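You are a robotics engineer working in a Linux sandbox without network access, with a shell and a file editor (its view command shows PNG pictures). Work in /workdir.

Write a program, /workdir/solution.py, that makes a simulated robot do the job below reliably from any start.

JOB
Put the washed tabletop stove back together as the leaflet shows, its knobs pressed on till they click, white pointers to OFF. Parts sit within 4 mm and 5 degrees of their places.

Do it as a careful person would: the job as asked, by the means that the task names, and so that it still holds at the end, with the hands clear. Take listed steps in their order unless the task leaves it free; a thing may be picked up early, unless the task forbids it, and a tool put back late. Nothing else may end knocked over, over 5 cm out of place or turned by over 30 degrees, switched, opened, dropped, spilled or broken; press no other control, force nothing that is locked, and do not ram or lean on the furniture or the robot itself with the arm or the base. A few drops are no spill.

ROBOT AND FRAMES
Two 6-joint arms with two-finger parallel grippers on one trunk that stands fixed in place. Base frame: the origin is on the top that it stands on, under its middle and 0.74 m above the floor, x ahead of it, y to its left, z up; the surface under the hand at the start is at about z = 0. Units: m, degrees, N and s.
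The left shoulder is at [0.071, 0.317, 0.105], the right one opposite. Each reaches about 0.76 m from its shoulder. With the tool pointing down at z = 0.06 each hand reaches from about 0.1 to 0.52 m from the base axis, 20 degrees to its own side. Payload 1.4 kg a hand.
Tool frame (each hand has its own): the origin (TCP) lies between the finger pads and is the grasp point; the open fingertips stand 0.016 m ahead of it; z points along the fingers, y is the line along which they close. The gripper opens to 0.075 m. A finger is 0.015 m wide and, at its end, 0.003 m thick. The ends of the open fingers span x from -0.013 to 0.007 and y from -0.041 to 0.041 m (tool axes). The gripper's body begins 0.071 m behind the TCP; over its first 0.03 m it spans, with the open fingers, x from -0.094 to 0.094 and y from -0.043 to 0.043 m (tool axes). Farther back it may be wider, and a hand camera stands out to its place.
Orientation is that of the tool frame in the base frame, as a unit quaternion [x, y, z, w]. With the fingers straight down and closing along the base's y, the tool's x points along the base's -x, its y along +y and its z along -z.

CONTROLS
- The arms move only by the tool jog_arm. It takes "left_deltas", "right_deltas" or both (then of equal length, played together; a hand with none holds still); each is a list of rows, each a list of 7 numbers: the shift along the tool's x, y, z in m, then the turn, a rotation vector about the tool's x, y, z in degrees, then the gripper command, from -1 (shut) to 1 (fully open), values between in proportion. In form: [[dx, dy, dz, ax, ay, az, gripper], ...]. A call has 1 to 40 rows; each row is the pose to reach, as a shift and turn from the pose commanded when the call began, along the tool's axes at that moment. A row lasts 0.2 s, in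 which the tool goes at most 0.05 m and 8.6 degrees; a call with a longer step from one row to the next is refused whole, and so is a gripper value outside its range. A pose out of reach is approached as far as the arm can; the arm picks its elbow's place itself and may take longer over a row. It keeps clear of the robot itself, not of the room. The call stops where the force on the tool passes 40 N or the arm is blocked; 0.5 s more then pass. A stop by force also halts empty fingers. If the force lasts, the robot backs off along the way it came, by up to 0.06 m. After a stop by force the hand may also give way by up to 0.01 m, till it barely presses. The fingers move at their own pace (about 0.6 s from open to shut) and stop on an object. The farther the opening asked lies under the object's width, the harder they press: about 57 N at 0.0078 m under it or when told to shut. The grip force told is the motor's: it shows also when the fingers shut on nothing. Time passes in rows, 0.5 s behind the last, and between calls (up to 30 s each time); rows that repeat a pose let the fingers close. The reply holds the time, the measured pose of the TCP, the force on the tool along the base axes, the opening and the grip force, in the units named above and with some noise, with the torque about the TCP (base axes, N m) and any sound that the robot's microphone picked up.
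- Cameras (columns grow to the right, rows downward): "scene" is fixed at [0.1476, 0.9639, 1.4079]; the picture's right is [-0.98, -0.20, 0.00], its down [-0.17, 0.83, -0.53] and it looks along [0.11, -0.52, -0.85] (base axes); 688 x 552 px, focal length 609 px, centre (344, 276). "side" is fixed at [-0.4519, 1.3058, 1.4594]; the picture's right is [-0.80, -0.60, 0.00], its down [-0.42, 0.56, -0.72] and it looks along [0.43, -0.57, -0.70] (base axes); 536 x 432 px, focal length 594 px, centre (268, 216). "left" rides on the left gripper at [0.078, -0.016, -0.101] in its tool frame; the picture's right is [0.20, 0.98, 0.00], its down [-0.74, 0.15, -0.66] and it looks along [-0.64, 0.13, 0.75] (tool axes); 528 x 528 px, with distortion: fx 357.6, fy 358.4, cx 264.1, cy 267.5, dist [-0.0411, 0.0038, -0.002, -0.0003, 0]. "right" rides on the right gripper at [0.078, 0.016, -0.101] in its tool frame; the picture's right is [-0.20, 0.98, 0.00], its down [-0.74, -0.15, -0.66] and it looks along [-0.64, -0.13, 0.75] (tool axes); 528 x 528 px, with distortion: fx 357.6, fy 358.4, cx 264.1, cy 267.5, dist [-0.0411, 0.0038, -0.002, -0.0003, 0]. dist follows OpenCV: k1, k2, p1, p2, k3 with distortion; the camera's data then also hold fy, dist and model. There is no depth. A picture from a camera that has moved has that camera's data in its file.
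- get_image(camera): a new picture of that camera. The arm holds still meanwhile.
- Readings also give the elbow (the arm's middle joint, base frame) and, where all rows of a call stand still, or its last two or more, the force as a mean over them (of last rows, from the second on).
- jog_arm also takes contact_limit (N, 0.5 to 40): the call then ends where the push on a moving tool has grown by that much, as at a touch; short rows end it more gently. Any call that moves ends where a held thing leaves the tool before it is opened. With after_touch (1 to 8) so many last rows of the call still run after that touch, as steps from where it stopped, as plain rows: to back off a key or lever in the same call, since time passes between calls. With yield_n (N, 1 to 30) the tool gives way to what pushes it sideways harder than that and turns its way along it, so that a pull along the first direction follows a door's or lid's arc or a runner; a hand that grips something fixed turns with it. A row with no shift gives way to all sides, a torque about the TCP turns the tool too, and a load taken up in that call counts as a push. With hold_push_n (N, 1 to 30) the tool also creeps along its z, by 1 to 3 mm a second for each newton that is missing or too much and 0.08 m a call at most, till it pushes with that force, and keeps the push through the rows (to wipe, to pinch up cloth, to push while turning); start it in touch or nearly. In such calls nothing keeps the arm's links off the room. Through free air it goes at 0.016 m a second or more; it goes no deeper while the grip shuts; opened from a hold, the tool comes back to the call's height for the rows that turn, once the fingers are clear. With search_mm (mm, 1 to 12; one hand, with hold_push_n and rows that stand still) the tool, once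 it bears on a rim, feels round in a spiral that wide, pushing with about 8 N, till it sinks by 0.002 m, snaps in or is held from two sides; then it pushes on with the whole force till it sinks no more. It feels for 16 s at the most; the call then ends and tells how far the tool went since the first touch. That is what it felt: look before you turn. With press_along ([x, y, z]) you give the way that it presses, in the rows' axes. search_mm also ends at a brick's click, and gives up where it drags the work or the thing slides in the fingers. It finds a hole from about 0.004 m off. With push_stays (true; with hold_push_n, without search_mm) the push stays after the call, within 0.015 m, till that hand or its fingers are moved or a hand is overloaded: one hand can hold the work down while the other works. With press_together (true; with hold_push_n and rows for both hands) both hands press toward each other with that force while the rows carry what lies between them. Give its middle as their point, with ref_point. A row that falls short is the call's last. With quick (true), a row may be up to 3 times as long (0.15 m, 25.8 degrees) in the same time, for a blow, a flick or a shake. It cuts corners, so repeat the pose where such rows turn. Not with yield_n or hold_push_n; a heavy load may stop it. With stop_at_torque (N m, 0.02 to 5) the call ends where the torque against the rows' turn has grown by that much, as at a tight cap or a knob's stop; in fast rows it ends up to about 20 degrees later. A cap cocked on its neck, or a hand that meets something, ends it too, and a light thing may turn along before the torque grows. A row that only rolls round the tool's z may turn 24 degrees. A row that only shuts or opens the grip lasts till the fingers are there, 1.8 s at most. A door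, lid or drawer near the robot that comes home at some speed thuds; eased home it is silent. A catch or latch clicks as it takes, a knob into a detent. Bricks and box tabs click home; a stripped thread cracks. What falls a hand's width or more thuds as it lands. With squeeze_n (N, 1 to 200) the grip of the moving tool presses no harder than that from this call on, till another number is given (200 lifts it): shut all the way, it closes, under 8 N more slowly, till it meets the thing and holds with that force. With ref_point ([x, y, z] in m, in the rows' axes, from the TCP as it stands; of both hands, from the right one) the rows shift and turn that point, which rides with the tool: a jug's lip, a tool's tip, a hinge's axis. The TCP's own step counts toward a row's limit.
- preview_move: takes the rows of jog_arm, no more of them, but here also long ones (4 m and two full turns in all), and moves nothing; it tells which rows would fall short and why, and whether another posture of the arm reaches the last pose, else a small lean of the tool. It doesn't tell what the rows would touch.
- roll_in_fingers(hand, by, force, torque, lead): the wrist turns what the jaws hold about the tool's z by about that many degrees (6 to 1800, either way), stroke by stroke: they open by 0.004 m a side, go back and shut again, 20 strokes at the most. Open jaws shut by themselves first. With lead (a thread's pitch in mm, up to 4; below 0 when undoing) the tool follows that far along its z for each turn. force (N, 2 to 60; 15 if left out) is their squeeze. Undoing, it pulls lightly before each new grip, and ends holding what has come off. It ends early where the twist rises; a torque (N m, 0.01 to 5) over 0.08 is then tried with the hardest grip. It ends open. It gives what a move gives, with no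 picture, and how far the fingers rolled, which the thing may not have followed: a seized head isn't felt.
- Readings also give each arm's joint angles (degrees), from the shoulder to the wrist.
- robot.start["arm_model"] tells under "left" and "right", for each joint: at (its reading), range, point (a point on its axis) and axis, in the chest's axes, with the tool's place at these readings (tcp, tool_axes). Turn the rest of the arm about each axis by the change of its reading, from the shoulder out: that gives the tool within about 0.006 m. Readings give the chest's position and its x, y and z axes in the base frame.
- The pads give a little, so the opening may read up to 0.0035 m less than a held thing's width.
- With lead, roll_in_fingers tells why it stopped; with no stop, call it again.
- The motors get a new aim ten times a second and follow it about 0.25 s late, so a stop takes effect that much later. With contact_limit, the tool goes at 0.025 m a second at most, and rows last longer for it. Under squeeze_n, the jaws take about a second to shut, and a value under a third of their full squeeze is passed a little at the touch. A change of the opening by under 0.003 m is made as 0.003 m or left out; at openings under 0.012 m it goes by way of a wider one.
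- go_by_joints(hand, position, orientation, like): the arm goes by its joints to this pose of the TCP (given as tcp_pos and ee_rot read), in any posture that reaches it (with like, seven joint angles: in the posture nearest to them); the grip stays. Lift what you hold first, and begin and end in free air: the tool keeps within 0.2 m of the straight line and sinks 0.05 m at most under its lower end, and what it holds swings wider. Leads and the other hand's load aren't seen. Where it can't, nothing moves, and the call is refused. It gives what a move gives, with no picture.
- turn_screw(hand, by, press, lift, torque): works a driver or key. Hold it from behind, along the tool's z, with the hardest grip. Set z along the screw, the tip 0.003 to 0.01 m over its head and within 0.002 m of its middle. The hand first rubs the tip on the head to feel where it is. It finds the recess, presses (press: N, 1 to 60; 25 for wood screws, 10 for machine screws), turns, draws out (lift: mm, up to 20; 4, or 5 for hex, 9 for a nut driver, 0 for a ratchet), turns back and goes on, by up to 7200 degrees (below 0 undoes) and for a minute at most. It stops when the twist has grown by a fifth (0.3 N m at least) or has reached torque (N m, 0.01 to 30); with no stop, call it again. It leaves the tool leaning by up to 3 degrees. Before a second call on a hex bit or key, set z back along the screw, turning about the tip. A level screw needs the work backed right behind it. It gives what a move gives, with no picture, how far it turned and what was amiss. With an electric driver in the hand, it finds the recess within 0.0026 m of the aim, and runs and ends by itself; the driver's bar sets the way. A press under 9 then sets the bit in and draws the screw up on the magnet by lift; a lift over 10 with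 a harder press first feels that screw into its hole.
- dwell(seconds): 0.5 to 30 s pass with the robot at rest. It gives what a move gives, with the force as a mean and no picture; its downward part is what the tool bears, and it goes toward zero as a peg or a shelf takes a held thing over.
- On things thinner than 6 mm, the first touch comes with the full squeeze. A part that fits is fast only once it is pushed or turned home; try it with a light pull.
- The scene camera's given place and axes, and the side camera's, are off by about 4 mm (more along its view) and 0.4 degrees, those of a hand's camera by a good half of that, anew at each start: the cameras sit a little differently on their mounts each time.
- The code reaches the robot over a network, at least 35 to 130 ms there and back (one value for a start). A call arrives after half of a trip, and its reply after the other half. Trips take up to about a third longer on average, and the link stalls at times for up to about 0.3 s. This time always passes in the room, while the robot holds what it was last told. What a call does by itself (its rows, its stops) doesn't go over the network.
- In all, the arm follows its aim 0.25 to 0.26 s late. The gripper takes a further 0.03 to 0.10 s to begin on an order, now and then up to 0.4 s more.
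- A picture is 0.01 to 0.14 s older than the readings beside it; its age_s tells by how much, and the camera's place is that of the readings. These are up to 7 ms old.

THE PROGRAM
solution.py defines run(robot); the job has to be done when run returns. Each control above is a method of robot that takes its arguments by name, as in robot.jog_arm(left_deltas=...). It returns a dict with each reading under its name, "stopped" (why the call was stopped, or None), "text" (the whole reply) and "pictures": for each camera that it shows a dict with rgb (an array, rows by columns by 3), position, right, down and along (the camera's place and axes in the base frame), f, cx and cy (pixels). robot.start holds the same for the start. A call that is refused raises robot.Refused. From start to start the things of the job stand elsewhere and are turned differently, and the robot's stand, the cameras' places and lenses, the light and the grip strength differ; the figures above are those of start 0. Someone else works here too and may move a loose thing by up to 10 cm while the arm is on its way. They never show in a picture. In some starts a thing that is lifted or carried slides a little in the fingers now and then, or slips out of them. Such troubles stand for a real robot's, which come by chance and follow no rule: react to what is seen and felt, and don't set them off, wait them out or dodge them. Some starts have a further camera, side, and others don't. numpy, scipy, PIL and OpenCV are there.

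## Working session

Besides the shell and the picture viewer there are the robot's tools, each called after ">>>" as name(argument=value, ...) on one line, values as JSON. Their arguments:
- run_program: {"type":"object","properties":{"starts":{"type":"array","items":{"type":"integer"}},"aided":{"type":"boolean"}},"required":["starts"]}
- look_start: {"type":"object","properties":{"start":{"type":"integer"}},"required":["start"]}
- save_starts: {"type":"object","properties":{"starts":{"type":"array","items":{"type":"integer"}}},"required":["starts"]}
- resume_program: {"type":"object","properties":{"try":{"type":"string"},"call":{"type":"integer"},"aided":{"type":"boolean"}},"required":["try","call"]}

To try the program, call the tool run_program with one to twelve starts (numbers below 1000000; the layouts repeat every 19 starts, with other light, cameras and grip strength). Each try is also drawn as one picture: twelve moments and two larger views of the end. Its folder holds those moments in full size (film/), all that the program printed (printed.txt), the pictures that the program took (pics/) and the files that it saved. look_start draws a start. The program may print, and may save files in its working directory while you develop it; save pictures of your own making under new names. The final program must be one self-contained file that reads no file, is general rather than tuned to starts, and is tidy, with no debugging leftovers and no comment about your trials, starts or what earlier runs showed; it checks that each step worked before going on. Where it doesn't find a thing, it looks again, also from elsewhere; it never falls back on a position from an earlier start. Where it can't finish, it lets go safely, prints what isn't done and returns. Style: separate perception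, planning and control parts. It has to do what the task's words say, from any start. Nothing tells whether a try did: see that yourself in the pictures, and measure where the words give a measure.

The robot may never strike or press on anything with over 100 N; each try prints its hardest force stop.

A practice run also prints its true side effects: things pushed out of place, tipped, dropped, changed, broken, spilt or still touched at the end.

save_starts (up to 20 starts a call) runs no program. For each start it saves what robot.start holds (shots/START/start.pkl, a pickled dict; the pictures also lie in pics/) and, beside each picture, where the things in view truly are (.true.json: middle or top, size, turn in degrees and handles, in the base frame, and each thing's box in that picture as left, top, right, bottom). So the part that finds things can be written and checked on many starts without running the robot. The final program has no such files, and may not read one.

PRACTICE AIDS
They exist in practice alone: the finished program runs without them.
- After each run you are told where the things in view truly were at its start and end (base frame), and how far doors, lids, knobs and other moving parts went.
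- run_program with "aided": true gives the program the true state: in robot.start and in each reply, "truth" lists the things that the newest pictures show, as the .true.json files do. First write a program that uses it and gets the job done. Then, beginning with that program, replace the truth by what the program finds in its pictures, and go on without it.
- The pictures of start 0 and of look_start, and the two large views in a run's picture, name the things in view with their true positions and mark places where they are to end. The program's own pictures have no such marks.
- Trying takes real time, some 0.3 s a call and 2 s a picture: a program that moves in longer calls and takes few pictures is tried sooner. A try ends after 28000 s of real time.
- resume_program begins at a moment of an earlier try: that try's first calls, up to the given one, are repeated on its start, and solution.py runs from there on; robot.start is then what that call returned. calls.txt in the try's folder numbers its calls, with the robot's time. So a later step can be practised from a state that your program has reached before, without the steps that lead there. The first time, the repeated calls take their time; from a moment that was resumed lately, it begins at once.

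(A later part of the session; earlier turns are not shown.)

```bash
cd /workdir; ls; wc -l src/*.py; cat build.sh; cat tail2.py; cat dev.py
```

```text
__pycache__
build.sh
cal1.pkl
cal1.py
cal2.py
cal3.py
cal4.pkl
cal4.py
cal5.pkl
cal5.py
cal_004_start0.pkl
cal_004_start11.pkl
det.py
det2.py
dev.py
dims.py
exp.py
extra_knobs.pkl
kin.py
lib.py
m0.py
m1.py
m2.pkl
m2.py
m3.py
meas.py
mont.py
o1.txt
o2.txt
pics
plan.py
runs
shots
solution.py
src
start0
t.py
tail1.py
tail2.py
v
vis.py
  185 src/a_base.py
  230 src/b_models.py
  402 src/c_vision.py
  242 src/d_parts.py
  155 src/e_motion.py
  129 src/f_grasps.py
  120 src/g_control.py
  209 src/h_task.py
  164 src/i_job.py
 1836 total
#!/bin/bash
# build.sh [tail files]: solution.py from src, with optional dev tails
cd /workdir; cat src/[a-z]_*.py "$@" > solution.py; python3 -m py_compile solution.py && wc -l solution.py
def run(robot):
    robot=_Log(robot); t0=_tm.process_time(); job=Assembly(robot); w=job.shop; np.set_printoptions(precision=2,suppress=True,linewidth=150)
    _instrument(robot,job)
    try:
        job.prepare(); print('lacking',[k.name for k in w.lacking(KINDS)],len(w.things),'call',robot.n)
        for step in STEPS[:4]:
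            for _ in range(6):
                if not job.open_seats(step): break
                try: job.fill(*job.next_seat(step))
                except Setback as e:
                    print('SETBACK',robot.n,e)
                    if any(a.opening==0 for a in w.arms.values()): raise
    except Exception: _tb.print_exc(file=_sys.stdout,limit=-3)
    print('cpu',round(_tm.process_time()-t0),'calls',robot.n,'clock',robot.clock)


# ---------------------------------------------------------------- dev logging
import pickle as _pk, time as _tm, sys as _sys, traceback as _tb
class _Log:
    def __init__(s, r):
        s.r = r; s.start = r.start; s.Refused = r.Refused; s.f = open('log.pk', 'wb'); s.n = 0; s.truth = r.start.get('truth'); s.put('start', {}, r.start); s.clock = 0
    def put(s, name, kw, rep):
        d = dict(rep); d['pictures'] = {k: {**p, 'rgb': cv2.imencode('.png', p['rgb'])[1]} for k, p in rep.get('pictures', {}).items()}
        _pk.dump((name, kw, d), s.f); s.f.flush()
    def note(s, name, **kw): _pk.dump(('note', name, kw), s.f); s.f.flush()
    def __getattr__(s, name):
        def call(**kw):
            try: rep = getattr(s.r, name)(**kw)
            except s.r.Refused as e: print('REFUSED', name, str(e)[:200]); _pk.dump(('refused', kw, str(e)), s.f); raise
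            s.n += 1; s.put(name, kw, rep); s.truth = rep.get('truth', s.truth); s.clock = rep.get('clock', s.clock)
            if rep.get('stopped'): print('  STOP', s.n, rep['stopped'])
            return rep
        return call
def _instrument(robot,job):
    w=job.shop; g=globals(); pic=w.picture; trk=g['track']; reh=Arm.rehearse; run_=Arm.run
    def picture(arm,*a,**k):
        v=pic(arm,*a,**k); v.n=robot.n; robot.note('view',frame=v.frame,arm=arm.name,width=arm.width,mount=w.model(arm).mount,tool=w.tool(arm),stove=w.stove,n=robot.n,tag=_sys._getframe(1).f_code.co_name,things=[(t.kind.name,t.frame,t.seat) for t in w.things]); return v
    def track(view,kind,frame,*a,**k):
        r=trk(view,kind,frame,*a,**k); robot.note('track',n=view.n,kind=kind.name,prior=frame,frame=r.frame,score=r.score,tag=_sys._getframe(1).f_code.co_name); return r
    def run(s,rows,**k):
        r=run_(s,rows,**k); robot.note('run',n=robot.n,arm=s.name,last=np.array(rows)[-1],q=s.q,tag=_sys._getframe(1).f_code.co_name); return r
    def rehearse(s,path,gate,tol,*a):
        robot.note('rehearse',n=robot.n,arm=s.name,path=path,gate=gate,tol=tol); return reh(s,path,gate,tol,*a)
    w.picture=picture; g['track']=track; Arm.rehearse=rehearse; Arm.run=run
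```

```bash
cd /workdir; cat src/a_base.py src/b_models.py
```

```text
"""Reassemble the tabletop stove with two arms.

Sections: geometry, models, perception, planning, control, task.
Lengths are in metres, angles in radians, poses are 4x4 matrices.
"""
import dataclasses
import functools

import cv2
import numpy as np
from scipy.spatial.transform import Rotation

cv2.setNumThreads(1)

# ======================================================================
# Geometry
# ======================================================================
MM = 0.001
DEG = np.pi / 180
UP = np.array([0.0, 0.0, 1.0])
SIDE = {"left": 1, "right": -1}


def axis_rotation(axis, angle):
    """Rotation matrices about a coordinate axis; angle may be an array."""
    angle = np.asarray(angle, float)
    i, j = (axis + 1) % 3, (axis + 2) % 3
    rot = np.zeros(angle.shape + (3, 3))
    rot[..., axis, axis] = 1
    rot[..., i, i] = rot[..., j, j] = np.cos(angle)
    rot[..., j, i] = np.sin(angle)
    rot[..., i, j] = -rot[..., j, i]
    return rot


def rot_x(angle):
    return axis_rotation(0, angle)


def rot_y(angle):
    return axis_rotation(1, angle)


def rot_z(angle):
    return axis_rotation(2, angle)


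def pose(rot=np.eye(3), pos=(0, 0, 0)):
    rot, pos = np.asarray(rot, float), np.asarray(pos, float)
    out = np.zeros(np.broadcast_shapes(rot.shape[:-2], pos.shape[:-1]) + (4, 4))
    out[..., :3, :3], out[..., :3, 3], out[..., 3, 3] = rot, pos, 1
    return out


def shift(x=0.0, y=0.0, z=0.0):
    return pose(pos=(x, y, z))


def inv(frame):
    rot = np.swapaxes(frame[..., :3, :3], -1, -2)
    return pose(rot, -(rot @ frame[..., :3, 3:])[..., 0])


def apply(frame, points):
    """Points (n, 3) taken through one pose or through a stack of poses."""
    return np.asarray(points) @ np.swapaxes(frame[..., :3, :3], -1, -2) + (
        frame[:3, 3] if frame.ndim == 2 else frame[..., None, :3, 3])


def from_vector(vector):
    """Pose from a shift and a rotation vector."""
    vector = np.array(vector, float)
    return pose(Rotation.from_rotvec(vector[..., 3:]).as_matrix(), vector[..., :3])


def to_vector(frame):
    turn = Rotation.from_matrix(frame[..., :3, :3]).as_rotvec()
    return np.concatenate([frame[..., :3, 3], turn], -1)


def norm(vectors):
    return np.linalg.norm(vectors, axis=-1)


def unit(vectors):
    return vectors / np.maximum(norm(vectors)[..., None], 1e-12)


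def wrap(angle, period=2 * np.pi):
    return (angle + period / 2) % period - period / 2


def yaw_of(frame):
    return np.arctan2(frame[1, 0] - frame[0, 1], frame[0, 0] + frame[1, 1])


def tilt_of(frame):
    return np.arccos(np.clip(frame[2, 2], -1, 1))


def tool_rotation(yaw, lean):
    """Fingers down, leaning forward by lean towards the compass direction yaw."""
    return rot_z(yaw) @ rot_y(-np.asarray(lean)) @ np.diag([-1.0, 1.0, -1.0])


class Shape:
    """A union of upright tubes (r_in, r_out, z0, z1) and boxes (yaw, x0, x1, y0, y1, z0, z1)."""

    def __init__(self, tubes=(), boxes=()):
        self.tubes = np.array(tubes, float).reshape(-1, 4) * MM
        boxes = np.array(boxes, float).reshape(-1, 7)
        self.turns = rot_z(boxes[:, 0] * DEG)
        self.low, self.high = boxes[:, 1::2] * MM, boxes[:, 2::2] * MM
        reach = [np.hypot(r, max(abs(a), abs(b))) for _, r, a, b in self.tubes]
        self.reach = max(reach + list(norm(np.maximum(abs(self.low), abs(self.high)))))

    def distance(self, points):
        """Signed distance of the points from the surface."""
        best = np.full(points.shape[:-1], np.inf)
        radial = np.hypot(points[..., 0], points[..., 1])
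        for r_in, r_out, z0, z1 in self.tubes:
            a = np.maximum(radial - r_out, r_in - radial) if r_in else radial - r_out
            b = np.maximum(points[..., 2] - z1, z0 - points[..., 2])
            outer = np.hypot(np.maximum(a, 0), np.maximum(b, 0))
            best = np.minimum(best, outer + np.minimum(np.maximum(a, b), 0))
        for turn, low, high in zip(self.turns, self.low, self.high):
            gap = abs(points @ turn - (low + high) / 2) - (high - low) / 2
            best = np.minimum(best, norm(np.maximum(gap, 0)) + np.minimum(gap.max(-1), 0))
        return best

    def hit(self, eye, rays):
        """For rays eye + t * ray, the first t inside the shape (inf where they miss)."""
        rays = np.where(abs(rays) < 1e-9, 1e-9, rays)
        best = np.full(len(rays), np.inf)
        a = rays[:, 0] ** 2 + rays[:, 1] ** 2
        mid = -(rays[:, :2] @ eye[:2]) / a
        near = mid ** 2 - eye[:2] @ eye[:2] / a
        for r_in, r_out, z0, z1 in self.tubes:
            t0, t1 = (z0 - eye[2]) / rays[:, 2], (z1 - eye[2]) / rays[:, 2]
            outer = np.sqrt(np.maximum(near + r_out ** 2 / a, 0))
            inner = np.sqrt(np.maximum(near + r_in ** 2 / a, 0))
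            enter = np.maximum(np.minimum(t0, t1), mid - outer)
            enter = np.where(abs(enter - mid) < inner, mid + inner, enter)
            leave = np.minimum(np.maximum(t0, t1), mid + outer)
            best = np.where((enter < leave) & (leave > 0), np.minimum(best, enter), best)
        for turn, low, high in zip(self.turns, self.low, self.high):
            origin, along = eye @ turn, rays @ turn + 1e-12
            t0, t1 = (low - origin) / along, (high - origin) / along
            enter, leave = np.minimum(t0, t1).max(1), np.maximum(t0, t1).min(1)
            best = np.where((enter < leave) & (leave > 0), np.minimum(best, enter), best)
        return best

    def edges(self, eye, step, like=None):
        """Points and tangents on all edges, and on the tubes' outlines as seen from eye."""
        like = like or self
        points, tangents = [], []

        def add_line(a, b, length):
            count = max(1, int(length / step))
            points.append(a + np.outer((np.arange(count) + 0.5) / count, b - a))
            tangents.append(np.tile(unit(b - a), (count, 1)))

        for (r_in, r_out, z0, z1), size in zip(self.tubes, like.tubes):
            for radius, nominal in ((r_in, size[0]), (r_out, size[1])):
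                if nominal > 0:
                    angle = np.linspace(0, 2 * np.pi, int(2 * np.pi * nominal / step), False)
                    c, s = np.cos(angle), np.sin(angle)
                    for z in (z0, z1) if size[3] - size[2] > 2.5 * MM else (z1,):
                        points.append(np.stack([radius * c, radius * s, 0 * c + z], 1))
                        tangents.append(np.stack([-s, c, 0 * c], 1))
            spread = np.arccos(min(1.0, r_out / max(norm(eye[:2]), 1e-6)))
            for angle in np.arctan2(eye[1], eye[0]) + np.array([-spread, spread]):
                foot = np.array([r_out * np.cos(angle), r_out * np.sin(angle), z0])
                add_line(foot, foot + UP * (z1 - z0), size[3] - size[2])
        for turn, low, high, size in zip(self.turns, self.low, self.high, like.high - like.low):
            for axis in np.nonzero(size > step)[0]:
                for corner in range(4):
                    a = low.copy()
                    for bit in (0, 1):
                        if corner >> bit & 1:
                            a[(axis + 1 + bit) % 3] = high[(axis + 1 + bit) % 3]
                    b = a.copy()
                    b[axis] = high[axis]
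                    add_line(turn @ a, turn @ b, size[axis])
        return np.vstack(points), np.vstack(tangents)


# ======================================================================
# Models: the arms, the stove and its parts
# ======================================================================
JOINT_LOW = np.array([-148, -88, 18, -88, -88, -118]) * DEG
JOINT_HIGH = np.array([148, 118, 175, 88, 88, 118]) * DEG
SHOULDER_OFFSET, UPPER_ARM, WRIST_LINK = 0.02, 0.264, 0.0742
FOREARM = np.array([-0.0604, 0.0, 0.2449])
HAND = np.array([0.044, 0.0, 0.1665])
FULL_OPENING = 0.075
# A finger from its tip backwards: tool z, x of its back edge, thickness.
FINGER = np.array([[16, -5, 2], [8, -11, 3.5], [0, -17, 5], [-10, -28, 6.5], [-20, -40, 11],
                   [-30, -57, 15], [-40, -80, 19], [-55, -98, 24], [-71, -98, 24]]) * MM
FINGER_FRONT = 6 * MM
FINGERTIPS = np.array([[5.7, 39.6, 16], [5.7, -39.6, 16]]) * MM


def arm_base(side):
    return np.array([0.06, 0.3 * side, 0.105])


def chain(side, q):
    """Tool pose, and a point on and the direction of each joint axis."""
    q = np.moveaxis(np.asarray(q, float), -1, 0)
    turret = rot_z(q[0])
    upper = turret @ rot_y(q[1])
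    fore = upper @ rot_y(q[2])
    wrist = fore @ rot_y(q[3])
    hand = wrist @ rot_x(q[4]) @ rot_z(q[5])
    shoulder = arm_base(side) + turret[..., 0] * SHOULDER_OFFSET
    elbow = shoulder + upper[..., 2] * UPPER_ARM
    pitch = elbow + fore @ FOREARM
    swivel = pitch + wrist[..., 2] * WRIST_LINK
    points = [0 * shoulder + arm_base(side), shoulder, elbow, pitch, swivel, swivel]
    axes = [turret[..., 2]] + [turret[..., 1]] * 3 + [wrist[..., 0], hand[..., 2]]
    return pose(hand, swivel + hand @ HAND), np.stack(points, -2), np.stack(axes, -2)


def forward(side, q):
    return chain(side, q)[0]


def inverse(side, tool):
    """Joint angles for tool poses; NaN where a pose is out of reach."""
    swivel = tool[..., :3, 3] - tool[..., :3, :3] @ HAND - arm_base(side)
    turret = np.arctan2(swivel[..., 1], swivel[..., 0])
    rest = rot_z(-turret) @ tool[..., :3, :3]
    pitch = np.arctan2(rest[..., 0, 2], rest[..., 2, 2]) % (2 * np.pi)
    out = norm(swivel[..., :2]) - SHOULDER_OFFSET - WRIST_LINK * np.sin(pitch)
    up = swivel[..., 2] - WRIST_LINK * np.cos(pitch)
    fore = norm(FOREARM)
    cosine = (out ** 2 + up ** 2 - UPPER_ARM ** 2 - fore ** 2) / (2 * UPPER_ARM * fore)
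    bend = np.arccos(np.where(abs(cosine) <= 1, cosine, np.nan))
    shoulder = np.arctan2(out, up) - np.arctan2(fore * np.sin(bend), UPPER_ARM + fore * cosine)
    elbow = bend + np.arctan2(-FOREARM[0], FOREARM[2])
    return np.stack([turret, shoulder, elbow, pitch - shoulder - elbow,
                     np.arcsin(np.clip(-rest[..., 1, 2], -1, 1)),
                     np.arctan2(rest[..., 1, 0], rest[..., 1, 1])], -1)


def joint_room(q):
    """How far a posture is from a joint limit or from having its wrist over the base; negative beyond."""
    upper, fore, wrist = np.moveaxis(np.cumsum(q[..., 1:4], -1), -1, 0)
    out = (SHOULDER_OFFSET + UPPER_ARM * np.sin(upper) + FOREARM[0] * np.cos(fore)
           + FOREARM[2] * np.sin(fore) + WRIST_LINK * np.sin(wrist))
    room = np.minimum(q - JOINT_LOW, JOINT_HIGH - q).min(-1)
    return np.nan_to_num(np.minimum(room, (out - 0.06) / 0.3), nan=-1.0)


def gravity_torque(side, q):
    tool, points, axes = chain(side, q)
    masses = [(1, 1.3, (points[..., 1, :] + points[..., 2, :]) / 2),
              (2, 1.0, (points[..., 2, :] + points[..., 3, :]) / 2),
              (3, 0.4, points[..., 4, :]),
              (5, 0.7, points[..., 4, :] + tool[..., :3, :3] @ [0.01, 0, 0.06])]
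    return sum((np.cross(centre[..., None, :] - points, -9.81 * mass * UP) * axes).sum(-1)
               * (np.arange(6) <= link) for link, mass, centre in masses)


class ArmModel:
    """Where hand and camera really are for given joint readings.

    Its errors: base shift and tilt (5), joint zeros (6), joint flex per N m (6), camera mount (6).
    """
    USUAL = np.r_[0.012, 0, -0.002, 0, -0.8 * DEG, np.array([0, 0, -0.4, 2.5, 0.8, 1]) * DEG,
                  np.array([0, 0.06, 0.19, 0.53, 1.8, 3.8]) * DEG, np.zeros(6)]
    SPREAD = np.r_[0.012, 0.005, 0.005, 0.3 * DEG, 0.7 * DEG,
                   np.array([0.8, 0.6, 0.8, 2.5, 2, 2.5]) * DEG,
                   np.array([0.01, 0.04, 0.08, 0.3, 0.8, 1.5]) * DEG, 0.002, 0.002, 0.0035, [0.2 * DEG] * 3]

    def __init__(self, side, mount, errors=USUAL):
        self.side, self.nominal_mount, self.errors = side, mount, np.array(errors)
        foot = shift(*arm_base(side))
        self.base = foot @ from_vector(np.r_[errors[:5], 0]) @ inv(foot)
        self.mount = mount @ from_vector(errors[17:])

    def bend(self, q):
        return self.errors[5:11] + self.errors[11:17] * gravity_torque(self.side, q)

    def tool(self, q):
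        return self.base @ forward(self.side, q + self.bend(q))

    def joints(self, tool):
        q = inverse(self.side, inv(self.base) @ tool)
        return q - self.bend(q - self.errors[5:11])

    def camera(self, q, read_camera):
        mount = inv(forward(self.side, q)) @ read_camera
        return self.tool(q) @ mount @ inv(self.nominal_mount) @ self.mount


def finger_points(opening, sign, across=2):
    """Points on the inner and outer face of one finger."""
    return np.array([[x, sign * (opening / 2 + y), z] for z, back, thickness in FINGER
                     for x in np.linspace(back, FINGER_FRONT, across) for y in (0, thickness)])


# The stove's frame: middle of its top plate, x to the back, z up.
PLATE_HEIGHT, PLATE_DEPTH, PLATE_WIDTH = 0.056, 0.2012, 0.452
BURNER_PITCH, BURNER_X, STEM_X, CLIP_X = 0.1456, 0.018, -0.0783, 0.0936
BURNERS = {"large": 1, "small": 0, "medium": -1}
POSTS = {size: Shape([(0, 18.5, 0, 12), (bore, bore + 1.75, 12, 22)])
         for size, bore in (("large", 13.95), ("small", 6.35), ("medium", 9.7))}
STEM = Shape([(0, 11, 0, 2.9), (0, 2.9, 2.9, 10.6)])
CLIP = Shape(boxes=[(0, -5.8, -2.1, -14.3, 11.5, 0, 24.8), (0, 2.1, 5.8, -14.3, 11.5, 0, 24.8),
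                    (0, -5.8, 5.8, 11.5, 15.4, 0, 24.8)])
CASING = Shape(boxes=[(0, -105, 105, -230, 230, -56, 0)])
FITTINGS = ([(POSTS[size], shift(BURNER_X, k * BURNER_PITCH)) for size, k in BURNERS.items()]
            + [(STEM, shift(STEM_X, k * BURNER_PITCH)) for k in BURNERS.values()]
            + [(CLIP, shift(CLIP_X, 0.19)), (CLIP, pose(rot_z(np.pi), (CLIP_X, -0.19, 0)))])


def oval(centre, width, height):
    angle = np.linspace(0, 2 * np.pi, 25)
    return np.c_[centre + width * np.cos(angle), height * np.sin(angle)]


# The words round each stem: their place beside it, and their strokes in mm as one reads them.
WORDS = {
    "HI": ((0.0, 0.0312), [[(-5.45, -4.85), (-5.45, 4.85)], [(0.97, -4.85), (0.97, 4.85)],
                           [(-5.45, 0), (0.97, 0)], [(5.45, -4.85), (5.45, 4.85)]]),
    "LO": ((0.0, -0.0311), [[(-7.3, -4.85), (-7.3, 4), (-1.45, 4)], oval(3.7, 3.7, 4.1)]),
    "OFF": ((0.0279, 0.0002), [oval(-7.3, 3.3, 3.6), [(-0.97, 4.35), (-0.97, -3.5), (4.2, -3.5)],
                               [(-0.97, 0.2), (3.9, 0.2)], [(6.4, 0.2), (11.35, 0.2)],
                               [(6.4, 4.35), (6.4, -3.5), (11.65, -3.5)]]),
}
LETTERING = [(word, np.array([STEM_X + x, k * BURNER_PITCH + y, 0.0]))
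             for k in (-1, 0, 1) for word, ((x, y), _) in WORDS.items()]

# The leaflet leans back somewhere behind the stove; the camera pole stands between the arms' feet.
LEAFLET = (Shape(boxes=[(0, 0, 200, -206, 206, -20, 350)]), pose(rot_y(20 * DEG), (0.135, 0, -PLATE_HEIGHT)))
TRUNK = [(Shape([(0, 55, 0, 900)]), np.eye(4))] + [
    (Shape([(0, 40, -105, 0)], [(0, -37, 37, -100, 100, -105, -88)]), shift(*arm_base(side))) for side in (1, -1)]
# The arms keep to the table round the stove: beyond it are walls and the window sill.
BOUNDS = Shape(boxes=[(0, -900, 900, -1000, -745, -100, 900), (0, -900, 900, 850, 1000, -100, 900),
                      (0, 375, 900, -900, 900, -100, 900)])
BOARD_HEIGHT = 0.01


def fixtures(stove):
    """Shapes and poses of all that stays where it is."""
    middle = shift(*stove[:3, 3])
    return ([(CASING, stove), (LEAFLET[0], middle @ LEAFLET[1]), (BOUNDS, middle)] + TRUNK
            + [(shape, stove @ place) for shape, place in FITTINGS])


@dataclasses.dataclass(eq=False)
class Kind:
    """A sort of part. Its frame has the origin in the middle of its underside, z up."""
    name: str
    family: str
    shape: Shape
    radius: float
    height: float
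    turns: int      # it looks the same so many times in a full turn; 0 for round parts
    seats: list     # its places in the stove's frame
    lead: float     # how far above its seat it first meets what guides it

    @property
    def face(self):
        """Points on the top of its first tube."""
        r_in, r_out, _, top = self.shape.tubes[0]
        radius = (r_in + r_out) / 2 if r_in else 0.75 * r_out
        return rot_z(np.arange(16) * np.pi / 8) @ [radius, 0, top]


def burner_seats(z, x=BURNER_X, sizes=BURNERS):
    return [shift(x, BURNERS[size] * BURNER_PITCH, z) for size in sizes]


BOWL = Kind("drip bowl", "bowl", Shape([(21.4, 50, 0, 3), (50, 52, 3, 14)]),
            0.052, 0.014, 0, burner_seats(0), 0.012)
RINGS = [Kind(size + " flame ring", "ring", Shape([(bore, radius, 0, 17)]),
              radius * MM, 0.017, 0, burner_seats(0.012, sizes=[size]), 0.010)
         for size, bore, radius in (("large", 17.5, 28.6), ("small", 10, 19.15), ("medium", 13.45, 23.6))]
COVERS = [Kind(size + " flame cover", "cover", Shape([(0, radius, 6, 13.1), (0, spigot, 0, 6)]),
               radius * MM, 0.014, 0, burner_seats(0.023, sizes=[size]), 0.006)
          for size, spigot, radius in (("large", 16, 30), ("small", 8.3, 20.5), ("medium", 12, 25))]
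SUPPORT = Kind("pot support", "support",
               Shape([(53.5, 59.9, 0, 11.6)], [(yaw, *box) for yaw in (45, 135, 225, 315) for box in (
                   (55, 62, -2.6, 2.6, 11.6, 34.2), (34.5, 62, -2.6, 2.6, 34.2, 44.5))]),
               0.063, 0.045, 4, burner_seats(0), 0.014)
GUARD = Kind("wind guard", "guard",
             Shape(boxes=[(0, -1, 1, -200, 200, 0, 67), (0, -4, 4, -200, 200, 67, 75)]),
             0.2, 0.075, 2, [shift(CLIP_X)], 0.025)
POINTER = (0, 1.9, 13.8, -1.7, 1.7, 25, 25.5)
KNOB = Kind("knob", "knob", Shape([(0, 16.1, 0, 8.9)], [(0, -14.6, 14.6, -5.4, 5.4, 8.9, 25), POINTER]),
            0.016, 0.026, 1, burner_seats(0.003, STEM_X), 0.0095)
STEPS = [[BOWL], RINGS, COVERS, [SUPPORT], [GUARD], [KNOB]]
KINDS = [kind for step in STEPS for kind in step]


@functools.lru_cache(None)
def outline(kind):
    return kind.shape.edges(np.array([1.0, 0, 0]), min(0.012, kind.radius / 2))[0]


@dataclasses.dataclass(eq=False)
class Thing:
    """A part that has been seen."""
    kind: Kind
    frame: np.ndarray
    score: float = 0.0
    range: float = 0.0      # from how far it was seen
    seat: int = None        # which of its kind's seats it has been put on

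    @property
    def middle(self):
        return apply(self.frame, UP * self.kind.height / 2)
```

```bash
cd /workdir; cat src/c_vision.py
```

```text
# ======================================================================
# Perception
# ======================================================================
def camera_pose(picture):
    u, _, vt = np.linalg.svd(np.array([picture["right"], picture["down"], picture["along"]]).T)
    return pose(u @ vt, picture["position"])


class Lens:
    """A camera's projection, and the pixels that the hand which carries it leaves free."""

    def __init__(self, picture, mount=None, opening=FULL_OPENING):
        self.size = np.array(picture["rgb"].shape[1::-1])
        self.focal = np.array([picture["f"], picture.get("fy", picture["f"])], float)
        self.centre = np.array([picture["cx"], picture["cy"]], float)
        self.bend = np.array(picture.get("dist", np.zeros(5)), float)
        free = np.ones(self.size[::-1], np.uint8)
        if mount is not None:
            housing = [[x, y, -0.062] for x in (-0.1, 0.008) for y in (-0.12, 0.12)]
            for corners in (finger_points(opening, 1), finger_points(opening, -1), housing):
                pixels = self.pixels(apply(inv(mount), corners)).astype(np.int32)
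                cv2.fillConvexPoly(free, cv2.convexHull(pixels), 0)
            free = cv2.erode(free, cv2.getStructuringElement(cv2.MORPH_ELLIPSE, (11, 11)))
        self.room = cv2.distanceTransform(np.pad(free, 1), cv2.DIST_L2, 3)[1:-1, 1:-1]
        self.room[[0, -1], :] = self.room[:, [0, -1]] = 0

    def pixels(self, local):
        flat = np.clip(local[..., :2] / np.maximum(local[..., 2:], 1e-3), -2, 2)
        x, y = flat[..., 0], flat[..., 1]
        r = x * x + y * y
        k1, k2, p1, p2, k3 = self.bend
        gain = 1 + r * (k1 + r * (k2 + r * k3))
        return np.stack([x * gain + 2 * p1 * x * y + p2 * (r + 2 * x * x),
                         y * gain + p1 * (r + 2 * y * y) + 2 * p2 * x * y], -1) * self.focal + self.centre

    def lookup(self, table, pixels):
        index = np.clip(np.nan_to_num(pixels) + 0.5, 0, self.size - 1).astype(int)
        return table[index[..., 1], index[..., 0]]

    def shows(self, local, margin=3):
        return (self.lookup(self.room, self.pixels(local)) > margin) & (local[..., 2] > 0.03)


class View:
    """A picture with the pose it was taken from."""

    def __init__(self, picture, lens, frame):
        self.rgb = np.ascontiguousarray(picture["rgb"]).astype(np.float32)
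        self.lens, self.frame = lens, frame
        self.hues = None

    @property
    def eye(self):
        return self.frame[:3, 3]

    def local(self, points):
        return (points - self.eye) @ self.frame[:3, :3]

    def project(self, points):
        return self.lens.pixels(self.local(points))

    def shows(self, points, margin=3):
        return self.lens.shows(self.local(points), margin)

    def sample(self, image, pixels):
        pixels = pixels.astype(np.float32)
        return cv2.remap(image, pixels[..., 0], pixels[..., 1], cv2.INTER_LINEAR,
                         borderMode=cv2.BORDER_REPLICATE)

    def slopes(self, points, normals):
        """How many pixels along its normal a point's image moves per metre that it shifts."""
        local = self.local(points)
        sideways = normals * self.lens.focal
        depthwise = -(sideways * local[:, :2]).sum(1) / local[:, 2]
        return np.c_[sideways, depthwise] / local[:, 2:] @ self.frame[:3, :3].T

    def normals(self, points, tangents):
        along = unit(self.project(points + 1e-4 * tangents) - self.project(points))
        return np.c_[along[:, 1], -along[:, 0]]

    def unhidden(self, points, bodies):
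        """Which points none of the bodies (shape, pose) covers."""
        clear = np.ones(len(points), bool)
        rays = points - self.eye
        for shape, frame in bodies:
            near = norm(np.cross(unit(rays), frame[:3, 3] - self.eye)) < shape.reach
            if near.any():
                first = shape.hit(apply(inv(frame), self.eye), rays[near] @ frame[:3, :3])
                clear[near] &= first > 1 - 0.0015 / norm(rays[near])
        return clear


def visible_edges(view, shape, frame, step, others=(), outline_only=False):
    """World points and image normals of those edges of a shape which the view can show.

    With outline_only, just the edges against the background, their normals pointing outwards.
    """
    eye = apply(inv(frame), view.eye)
    points, tangents = shape.edges(eye, step)
    keep = view.shows(apply(frame, points))
    points, tangents = points[keep], tangents[keep]
    rays = points - eye
    aside = unit(np.cross(rays, tangents)) * 0.0004
    depth = shape.hit(eye, np.vstack([rays, rays + aside, rays - aside])).reshape(3, -1)
    slack = 1 - 0.0013 / norm(rays)
    keep = (depth[0] > slack) & (np.maximum(depth[1], depth[2]) > slack)
    if outline_only:
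        keep &= np.isinf(depth[1]) != np.isinf(depth[2])
        tangents = tangents * np.where(np.isinf(depth[1]), -1, 1)[:, None]
    points, tangents = apply(frame, points[keep]), tangents[keep] @ frame[:3, :3].T
    keep = view.unhidden(points, others)
    return points[keep], view.normals(points[keep], tangents[keep])


def profiles(view, points, normals, reach, image=None):
    """Colours, or the values of another image, along each point's normal in half-pixel steps."""
    steps = np.arange(-reach, reach + 0.1, 0.5)
    pixels = view.project(points)[:, None] + normals[:, None] * steps[:, None]
    return view.sample(view.rgb if image is None else image, pixels), steps


def best_peak(response, steps, width):
    """Offset and height of each row's best local maximum, favouring those near the middle."""
    inner = response[:, 1:-1]
    peaks = inner * (inner >= response[:, 2:]) * (inner > response[:, :-2])
    index = (np.sqrt(np.maximum(peaks, 0)) * np.exp(-0.25 * (steps[1:-1] / width) ** 2)).argmax(1)
    rows = np.arange(len(index))
    a, b, c = (response[rows, index + k] for k in range(3))
    return steps[index + 1] + 0.25 * np.clip((a - c) / (a - 2 * b + c - 1e-6), -1, 1), peaks[rows, index]


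def match_edges(view, points, normals, width):
    """Rows of (point, slope, offset in pixels, weight) for the image edges near model edges."""
    if not len(points):
        return np.zeros((0, 8))
    colours, steps = profiles(view, points, normals, np.ceil(2 * width) + 2)
    change = colours[:, 2:] - colours[:, :-2]
    grey = change.mean(2)
    response = np.sqrt(grey ** 2 + 4 * change.var(2))
    offsets, heights = best_peak(response, steps[1:-1], width)
    return np.c_[points, view.slopes(points, normals), offsets, np.clip((heights - 2) / 6, 0, 1)]


def adjust(measure, expected, pivot, spread, widths, start=None):
    """Fit a pose to what measure(pose, width) finds, by robust Gauss-Newton steps.

    The pose may differ from the expected one by a shift and turn of the given spread in the
    pivot's frame. Returns the pose and the information that the measurements hold on those six.
    """
    prior = np.diag(1 / np.asarray(spread) ** 2)
    twist = np.zeros(6) if start is None else to_vector(inv(pivot) @ start @ inv(expected) @ pivot)
    for width in widths:
        moved = pivot @ from_vector(twist)
        found = measure(moved @ inv(pivot) @ expected, width)
        slopes, offsets = found[:, 3:6], found[:, 6]
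        rows = np.c_[slopes @ pivot[:3, :3], np.cross(found[:, :3] - moved[:3, 3], slopes) @ pivot[:3, :3]]
        step, scale = np.zeros(6), 1.5 * width
        for _ in range(5):
            weights = found[:, 7] / (1 + ((offsets - rows @ step) / scale) ** 2) / (1.5 * width) ** 2
            information = rows.T @ (rows * weights[:, None])
            step = np.linalg.solve(information + prior, rows.T @ (weights * offsets) - prior @ twist)
            scale = max(0.5 * width, 0.6 * scale)
        twist = twist + step
    return pivot @ from_vector(twist) @ inv(pivot) @ expected, information


# ----------------------------------------------------------------------
# The stove
# ----------------------------------------------------------------------
@functools.lru_cache(None)
def word_template(word, cell):
    fine = cell / MM / 8
    half = np.array([int((0.015 if word == "OFF" else 0.012) / cell), int(0.007 / cell)])
    image = np.zeros((2 * half[::-1] + 1) * 8, np.uint8)
    for stroke in WORDS[word][1]:
        line = np.round((np.array(stroke) / fine + (2 * half + 1) * 4 - 0.5) * 16).astype(np.int32)
        cv2.polylines(image, [line], False, 255, round(1.65 / fine), cv2.LINE_8, 4)
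    image = cv2.resize(image.astype(np.float32), None, fx=0.125, fy=0.125, interpolation=cv2.INTER_AREA)
    return cv2.GaussianBlur(-image, (0, 0), 0.0005 / cell)


def word_likeness(view, stove, word, place, cells, cell):
    """Correlation with a word for shifts of up to so many cells, rows to -x and columns to -y."""
    template = word_template(word, cell)
    rows, columns = (np.arange(-n - cells, n + cells + 1) for n in np.array(template.shape) // 2)
    y, x = np.meshgrid(place[1] - columns * cell, place[0] - rows * cell)
    pixels = view.project(apply(stove, np.stack([x, y, 0 * x], -1)))
    patch = view.sample(view.rgb, pixels).mean(2)
    grain = np.random.default_rng(0).normal(0, 2, patch.shape).astype(np.float32)
    likeness = cv2.matchTemplate(patch + grain, template, cv2.TM_CCOEFF_NORMED)
    middle = pixels[template.shape[0] // 2:, template.shape[1] // 2:][:len(likeness), :len(likeness)]
    return likeness * (view.lens.lookup(view.lens.room, middle) > 8)


def match_words(view, stove, width, others):
    """Two measurement rows for each word that is found near its expected place."""
    places = apply(stove, [place for _, place in LETTERING])
    cell = 0.001 if width > 3 else 0.0005
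    cells = int(np.ceil(0.0022 * width / cell))
    found = [np.zeros((0, 8))]
    usable = view.unhidden(places, others) & view.shows(places, 0)
    for (word, place), point, use in zip(LETTERING, places, usable):
        if not use:
            continue
        likeness = word_likeness(view, stove, word, place, cells, cell)
        i, j = np.unravel_index(likeness.argmax(), likeness.shape)
        if likeness[i, j] < 0.68 or min(i, j) == 0 or max(i, j) == 2 * cells:
            continue
        a, b, c = np.array([likeness[i - 1:i + 2, j], likeness[i, j - 1:j + 2]]).T
        away = (np.array([i, j]) + 0.5 * (a - c) / (a - 2 * b + c - 1e-9) - cells) * cell
        offset = view.project(point - stove[:3, :2] @ away) - view.project(point)
        twice = np.array([point, point])
        found.append(np.c_[twice, view.slopes(twice, np.eye(2)), offset, [12, 12]])
    return np.vstack(found)


def match_plate_rim(view, stove, width, others):
    """Measurement rows for the line where the white plate meets the green casing."""
    corners = np.array([[1, 1, 0], [-1, 1, 0], [-1, -1, 0], [1, -1, 0], [1, 1, 0]])
    corners = corners * [PLATE_DEPTH / 2, PLATE_WIDTH / 2, 0]
    share = np.linspace(0.03, 0.97, 45)[:, None]
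    points = apply(stove, np.vstack([a + share * (b - a) for a, b in zip(corners, corners[1:])]))
    tangents = np.repeat(unit(np.diff(corners, axis=0)), len(share), 0) @ stove[:3, :3].T
    keep = view.shows(points, 6) & view.unhidden(points, others)
    if not keep.any():
        return np.zeros((0, 8))
    points, outwards = points[keep], -view.normals(points[keep], tangents[keep])
    colours, steps = profiles(view, points, outwards, np.ceil(2 * width) + 5)
    inside, outside = np.log(colours[:, 2:-14] + 3), np.log(colours[:, 10:-6] + 3)
    greener = (outside - inside) @ [-1, 1, 0]
    drop = (colours[:, 6:-10] - colours[:, 10:-6])[..., 0]
    plausible = (np.ptp(inside, axis=2) < 0.45) * np.clip(0.5 + 4 * greener, 0, 1)
    rough, heights = best_peak(drop * plausible, steps[8:-8], 2 * width)
    near = abs(steps[8:-8] - rough[:, None]) < 1.6
    offsets, _ = best_peak(np.where(near, drop, 0), steps[8:-8], 100)
    return np.c_[points, view.slopes(points, outwards), offsets, heights > 15]


def search_stove(view, stove, reach):
    """The stove's pose shifted to where most of its words match."""
    cells, votes = int(reach / 0.001), 0
    for word, place in LETTERING:
        likeness = np.clip(word_likeness(view, stove, word, place, cells, 0.001) - 0.5, 0, 1)
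        votes = votes + cv2.GaussianBlur(cv2.dilate(likeness, np.ones((13, 13))), (0, 0), 3)
    i, j = np.unravel_index(votes.argmax(), votes.shape)
    return stove @ shift((cells - i) * 0.001, (cells - j) * 0.001)


def legible_words(view, stove, others):
    places = apply(stove, [place for _, place in LETTERING])
    rays = places - view.eye
    clear = view.shows(places, 20) & view.unhidden(places, others)
    return (clear & (-rays[:, 2] / norm(rays) ** 2 > 1.2)).sum()


def sight_stove(view, stove, doubt, others=()):
    """The stove's pose as a view shows it, the information on it, and the count of words seen.

    doubt is how far, in metres, the camera may be from where it is believed to be. The count
    is zero if too many of the words that should be legible weren't found.
    """
    def measure(frame, width):
        carry = frame @ inv(stove)
        fittings = [(shape, frame @ place) for shape, place in FITTINGS]
        covers = [(shape, carry @ place) for shape, place in others] + fittings
        found = [match_words(view, frame, width, covers)]
        counts.append(len(found[0]) // 2)
        if width < 9:
            found.append(match_plate_rim(view, frame, width, covers))
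        for shape, place in fittings if width < 2.5 else ():
            if view.shows(place[:3, 3], 0):
                edges = visible_edges(view, shape, place, 0.003, covers)
                found.append(match_edges(view, *edges, width) * ([1] * 7 + [0.4]))
        return np.vstack(found)

    counts, results = [], []
    if doubt > 0.004:
        start = search_stove(view, stove, 3 * doubt)
        searches = [(start, (8, 7, 4, 2, 1.2, 1)), (start, (18, 12, 12, 7, 4, 2, 1.2, 1))]
        searches += [(start @ pose(rot_z(turn * DEG)), (10, 10, 7, 4, 2, 1.2, 1)) for turn in (-5, 5)]
    else:
        searches = [(stove, (4, 2, 1.2, 1) if doubt > 0.0015 else (2, 1.2, 1))]
    for start, widths in searches:
        frame, information = adjust(measure, stove, view.frame, [doubt] * 3 + [4 * doubt] * 3, widths, start)
        missing = legible_words(view, frame, others) - counts[-1]
        results.append((frame, information, counts[-1] if missing <= counts[-1] // 4 else 0))
        if missing <= 0 and counts[-1] >= 5:
            break
    return max(results, key=lambda result: result[2])


def guess_stove(view):
    """Rough pose of the stove in a wide view: a pale rectangle in a green frame."""
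    cell, best = 0.003, (-np.inf, None)
    x, y = np.meshgrid(np.arange(-0.1, 0.75, cell), np.arange(-0.7, 0.7, cell), indexing="ij")
    points = np.stack([x, y, 0 * x + PLATE_HEIGHT], -1)
    colours = np.log(view.sample(view.rgb, view.project(points)) + 8)
    pale = colours[..., 1:].mean(2)
    green = np.clip(colours[..., 1] - np.maximum(colours[..., 0], colours[..., 2] - 0.1), 0, 0.25)
    u, v = np.meshgrid(np.arange(-60, 61) * cell, np.arange(-95, 96) * cell, indexing="ij")
    for yaw in np.arange(-24, 25, 2) * DEG:
        depth, across = u * np.cos(yaw) + v * np.sin(yaw), v * np.cos(yaw) - u * np.sin(yaw)
        beyond = np.maximum(abs(depth) - PLATE_DEPTH / 2, abs(across) - PLATE_WIDTH / 2)
        inner, outer = (-0.03 < beyond) & (beyond < 0), (0 < beyond) & (beyond < 0.018)
        contrast = (inner / inner.sum() - outer / outer.sum()).astype(np.float32)
        score = cv2.filter2D(pale, -1, contrast) - 5 * cv2.filter2D(green, -1, contrast)
        index = np.unravel_index(score.argmax(), score.shape)
        if score[index] > best[0]:
            best = score[index], pose(rot_z(yaw), points[index])
    return best[1]


def fingertip(view, expected):
    """The pixel of a fingertip's end if it stands out against a bright ground, else NaN."""
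    u, v = np.round(expected).astype(int) - 24
    patch = view.rgb[v:v + 48, u:u + 48].mean(2)
    low, high = np.percentile(patch, 3), np.percentile(patch, 70)
    darkness = np.clip((high - patch) / max(high - low, 1), 0, 1)
    _, labels = cv2.connectedComponents((darkness > 0.55).astype(np.uint8))
    finger = (labels == np.bincount(labels[-1], minlength=2)[1:].argmax() + 1) & (labels > 0)
    top = (finger.sum(1) >= 2).argmax()
    if high < 1.8 * low + 10 or not 4 <= top < 40 or finger[top + 4].sum() > 16:
        return np.full(2, np.nan)
    column = np.nonzero(finger[top:top + 4])[1].mean()
    cut = darkness[top - 3:top + 4, max(0, round(column) - 1):round(column) + 2].mean(1)
    return np.array([u + column, v + top + 3.5 - (cut / cut[-1]).clip(0, 1).sum()])


class Calibration:
    """Both arms' errors and the stove's pose, fitted to all sightings of stove and fingertips."""
    WORKING_POSES = pose(tool_rotation(0, np.array([0, 0.4])), [[0.25, 0, -0.03], [0.45, 0, 0]])

    def __init__(self, mounts, stove):
        self.arms = {name: ArmModel(SIDE[name], mount) for name, mount in mounts.items()}
        self.stove = self.guess = stove
        self.sightings = {name: [] for name in mounts}
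        self.tips = {name: [] for name in mounts}
        self.lenses = {}

    def add_fingertips(self, name, view):
        """Note where a view has the ends of the fully open fingers."""
        self.lenses[name] = view.lens
        expected = view.lens.pixels(apply(inv(self.arms[name].nominal_mount), FINGERTIPS))
        found = np.array([fingertip(view, pixel) for pixel in expected])
        self.tips[name] += [(k, pixel) for k, pixel in enumerate(found) if np.isfinite(pixel).all()]

    def tip_misfit(self, name, mount):
        gaps = []
        for k, point in enumerate(FINGERTIPS):
            pixels = np.array([pixel for finger, pixel in self.tips[name] if finger == k]).reshape(-1, 2)
            agree = (norm(pixels[:, None] - pixels) < 1).sum(1)
            if agree.max(initial=0) >= 2:
                gap = self.lenses[name].pixels(apply(inv(mount), point)) - pixels[agree.argmax()]
                gaps += list(gap / 0.8)
        return gaps

    def add(self, name, q, read_camera, stove_in_camera, information):
        play = np.diag([0.0003 ** 2] * 3 + [(0.09 * DEG) ** 2] * 3)
        scatter = np.linalg.inv(information + np.diag([1e2] * 3 + [10] * 3)) + play
        weight = np.linalg.cholesky(np.linalg.inv(scatter)).T
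        self.sightings[name].append((q, read_camera, stove_in_camera, weight))
        self.solve()

    def misfit(self, name, errors, move):
        """Weighted residuals of one arm: six for each sighting, then its prior knowledge."""
        side = SIDE[name]
        model = ArmModel(side, self.arms[name].nominal_mount, errors)
        working = shift(*arm_base(side)) @ self.WORKING_POSES
        tip_error = model.tool(inverse(side, working))[:, :3, 3] - working[:, :3, 3] + 0.004 * UP
        prior = np.r_[(errors - ArmModel.USUAL) / ArmModel.SPREAD, tip_error.ravel() / 0.007,
                      self.tip_misfit(name, model.mount)]
        if not self.sightings[name]:
            return np.zeros((0, 6)), prior
        q, read_camera, seen, weight = map(np.array, zip(*self.sightings[name]))
        gap = to_vector(inv(model.camera(q, read_camera)) @ self.moved(move) @ inv(seen))
        return (weight @ gap[..., None])[..., 0], prior

    def moved(self, move):
        return self.guess @ pose(rot_z(move[2]), (move[0], move[1], 0))

    def solve(self):
        count = len(ArmModel.USUAL)
        state = np.concatenate([model.errors for model in self.arms.values()]
                               + [to_vector(inv(self.guess) @ self.stove)[[0, 1, 5]]])
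        for _ in range(3):
            normal = np.diag([0.0] * 2 * count + [1 / 0.03 ** 2] * 2 + [1 / 0.15 ** 2])
            gradient = normal @ state
            for k, name in enumerate(self.arms):
                own = np.r_[k * count + np.arange(count), -3, -2, -1]
                trials = state[own] + 1e-6 * np.eye(len(own) + 1, len(own), -1)
                results = [self.misfit(name, trial[:-3], trial[-3:]) for trial in trials]
                trust = 1 / np.sqrt(1 + (results[0][0] ** 2).sum(1, keepdims=True) / 25)
                residuals = np.array([np.r_[(gaps * trust).ravel(), prior] for gaps, prior in results])
                slopes = (residuals[1:] - residuals[0]) / 1e-6
                normal[np.ix_(own, own)] += slopes @ slopes.T
                gradient[own] += slopes @ residuals[0]
            state = state - np.linalg.solve(normal, gradient)
        self.stove = self.moved(state[-3:])
        for k, (name, model) in enumerate(self.arms.items()):
            self.arms[name] = ArmModel(model.side, model.nominal_mount, state[k * count:][:count])
```

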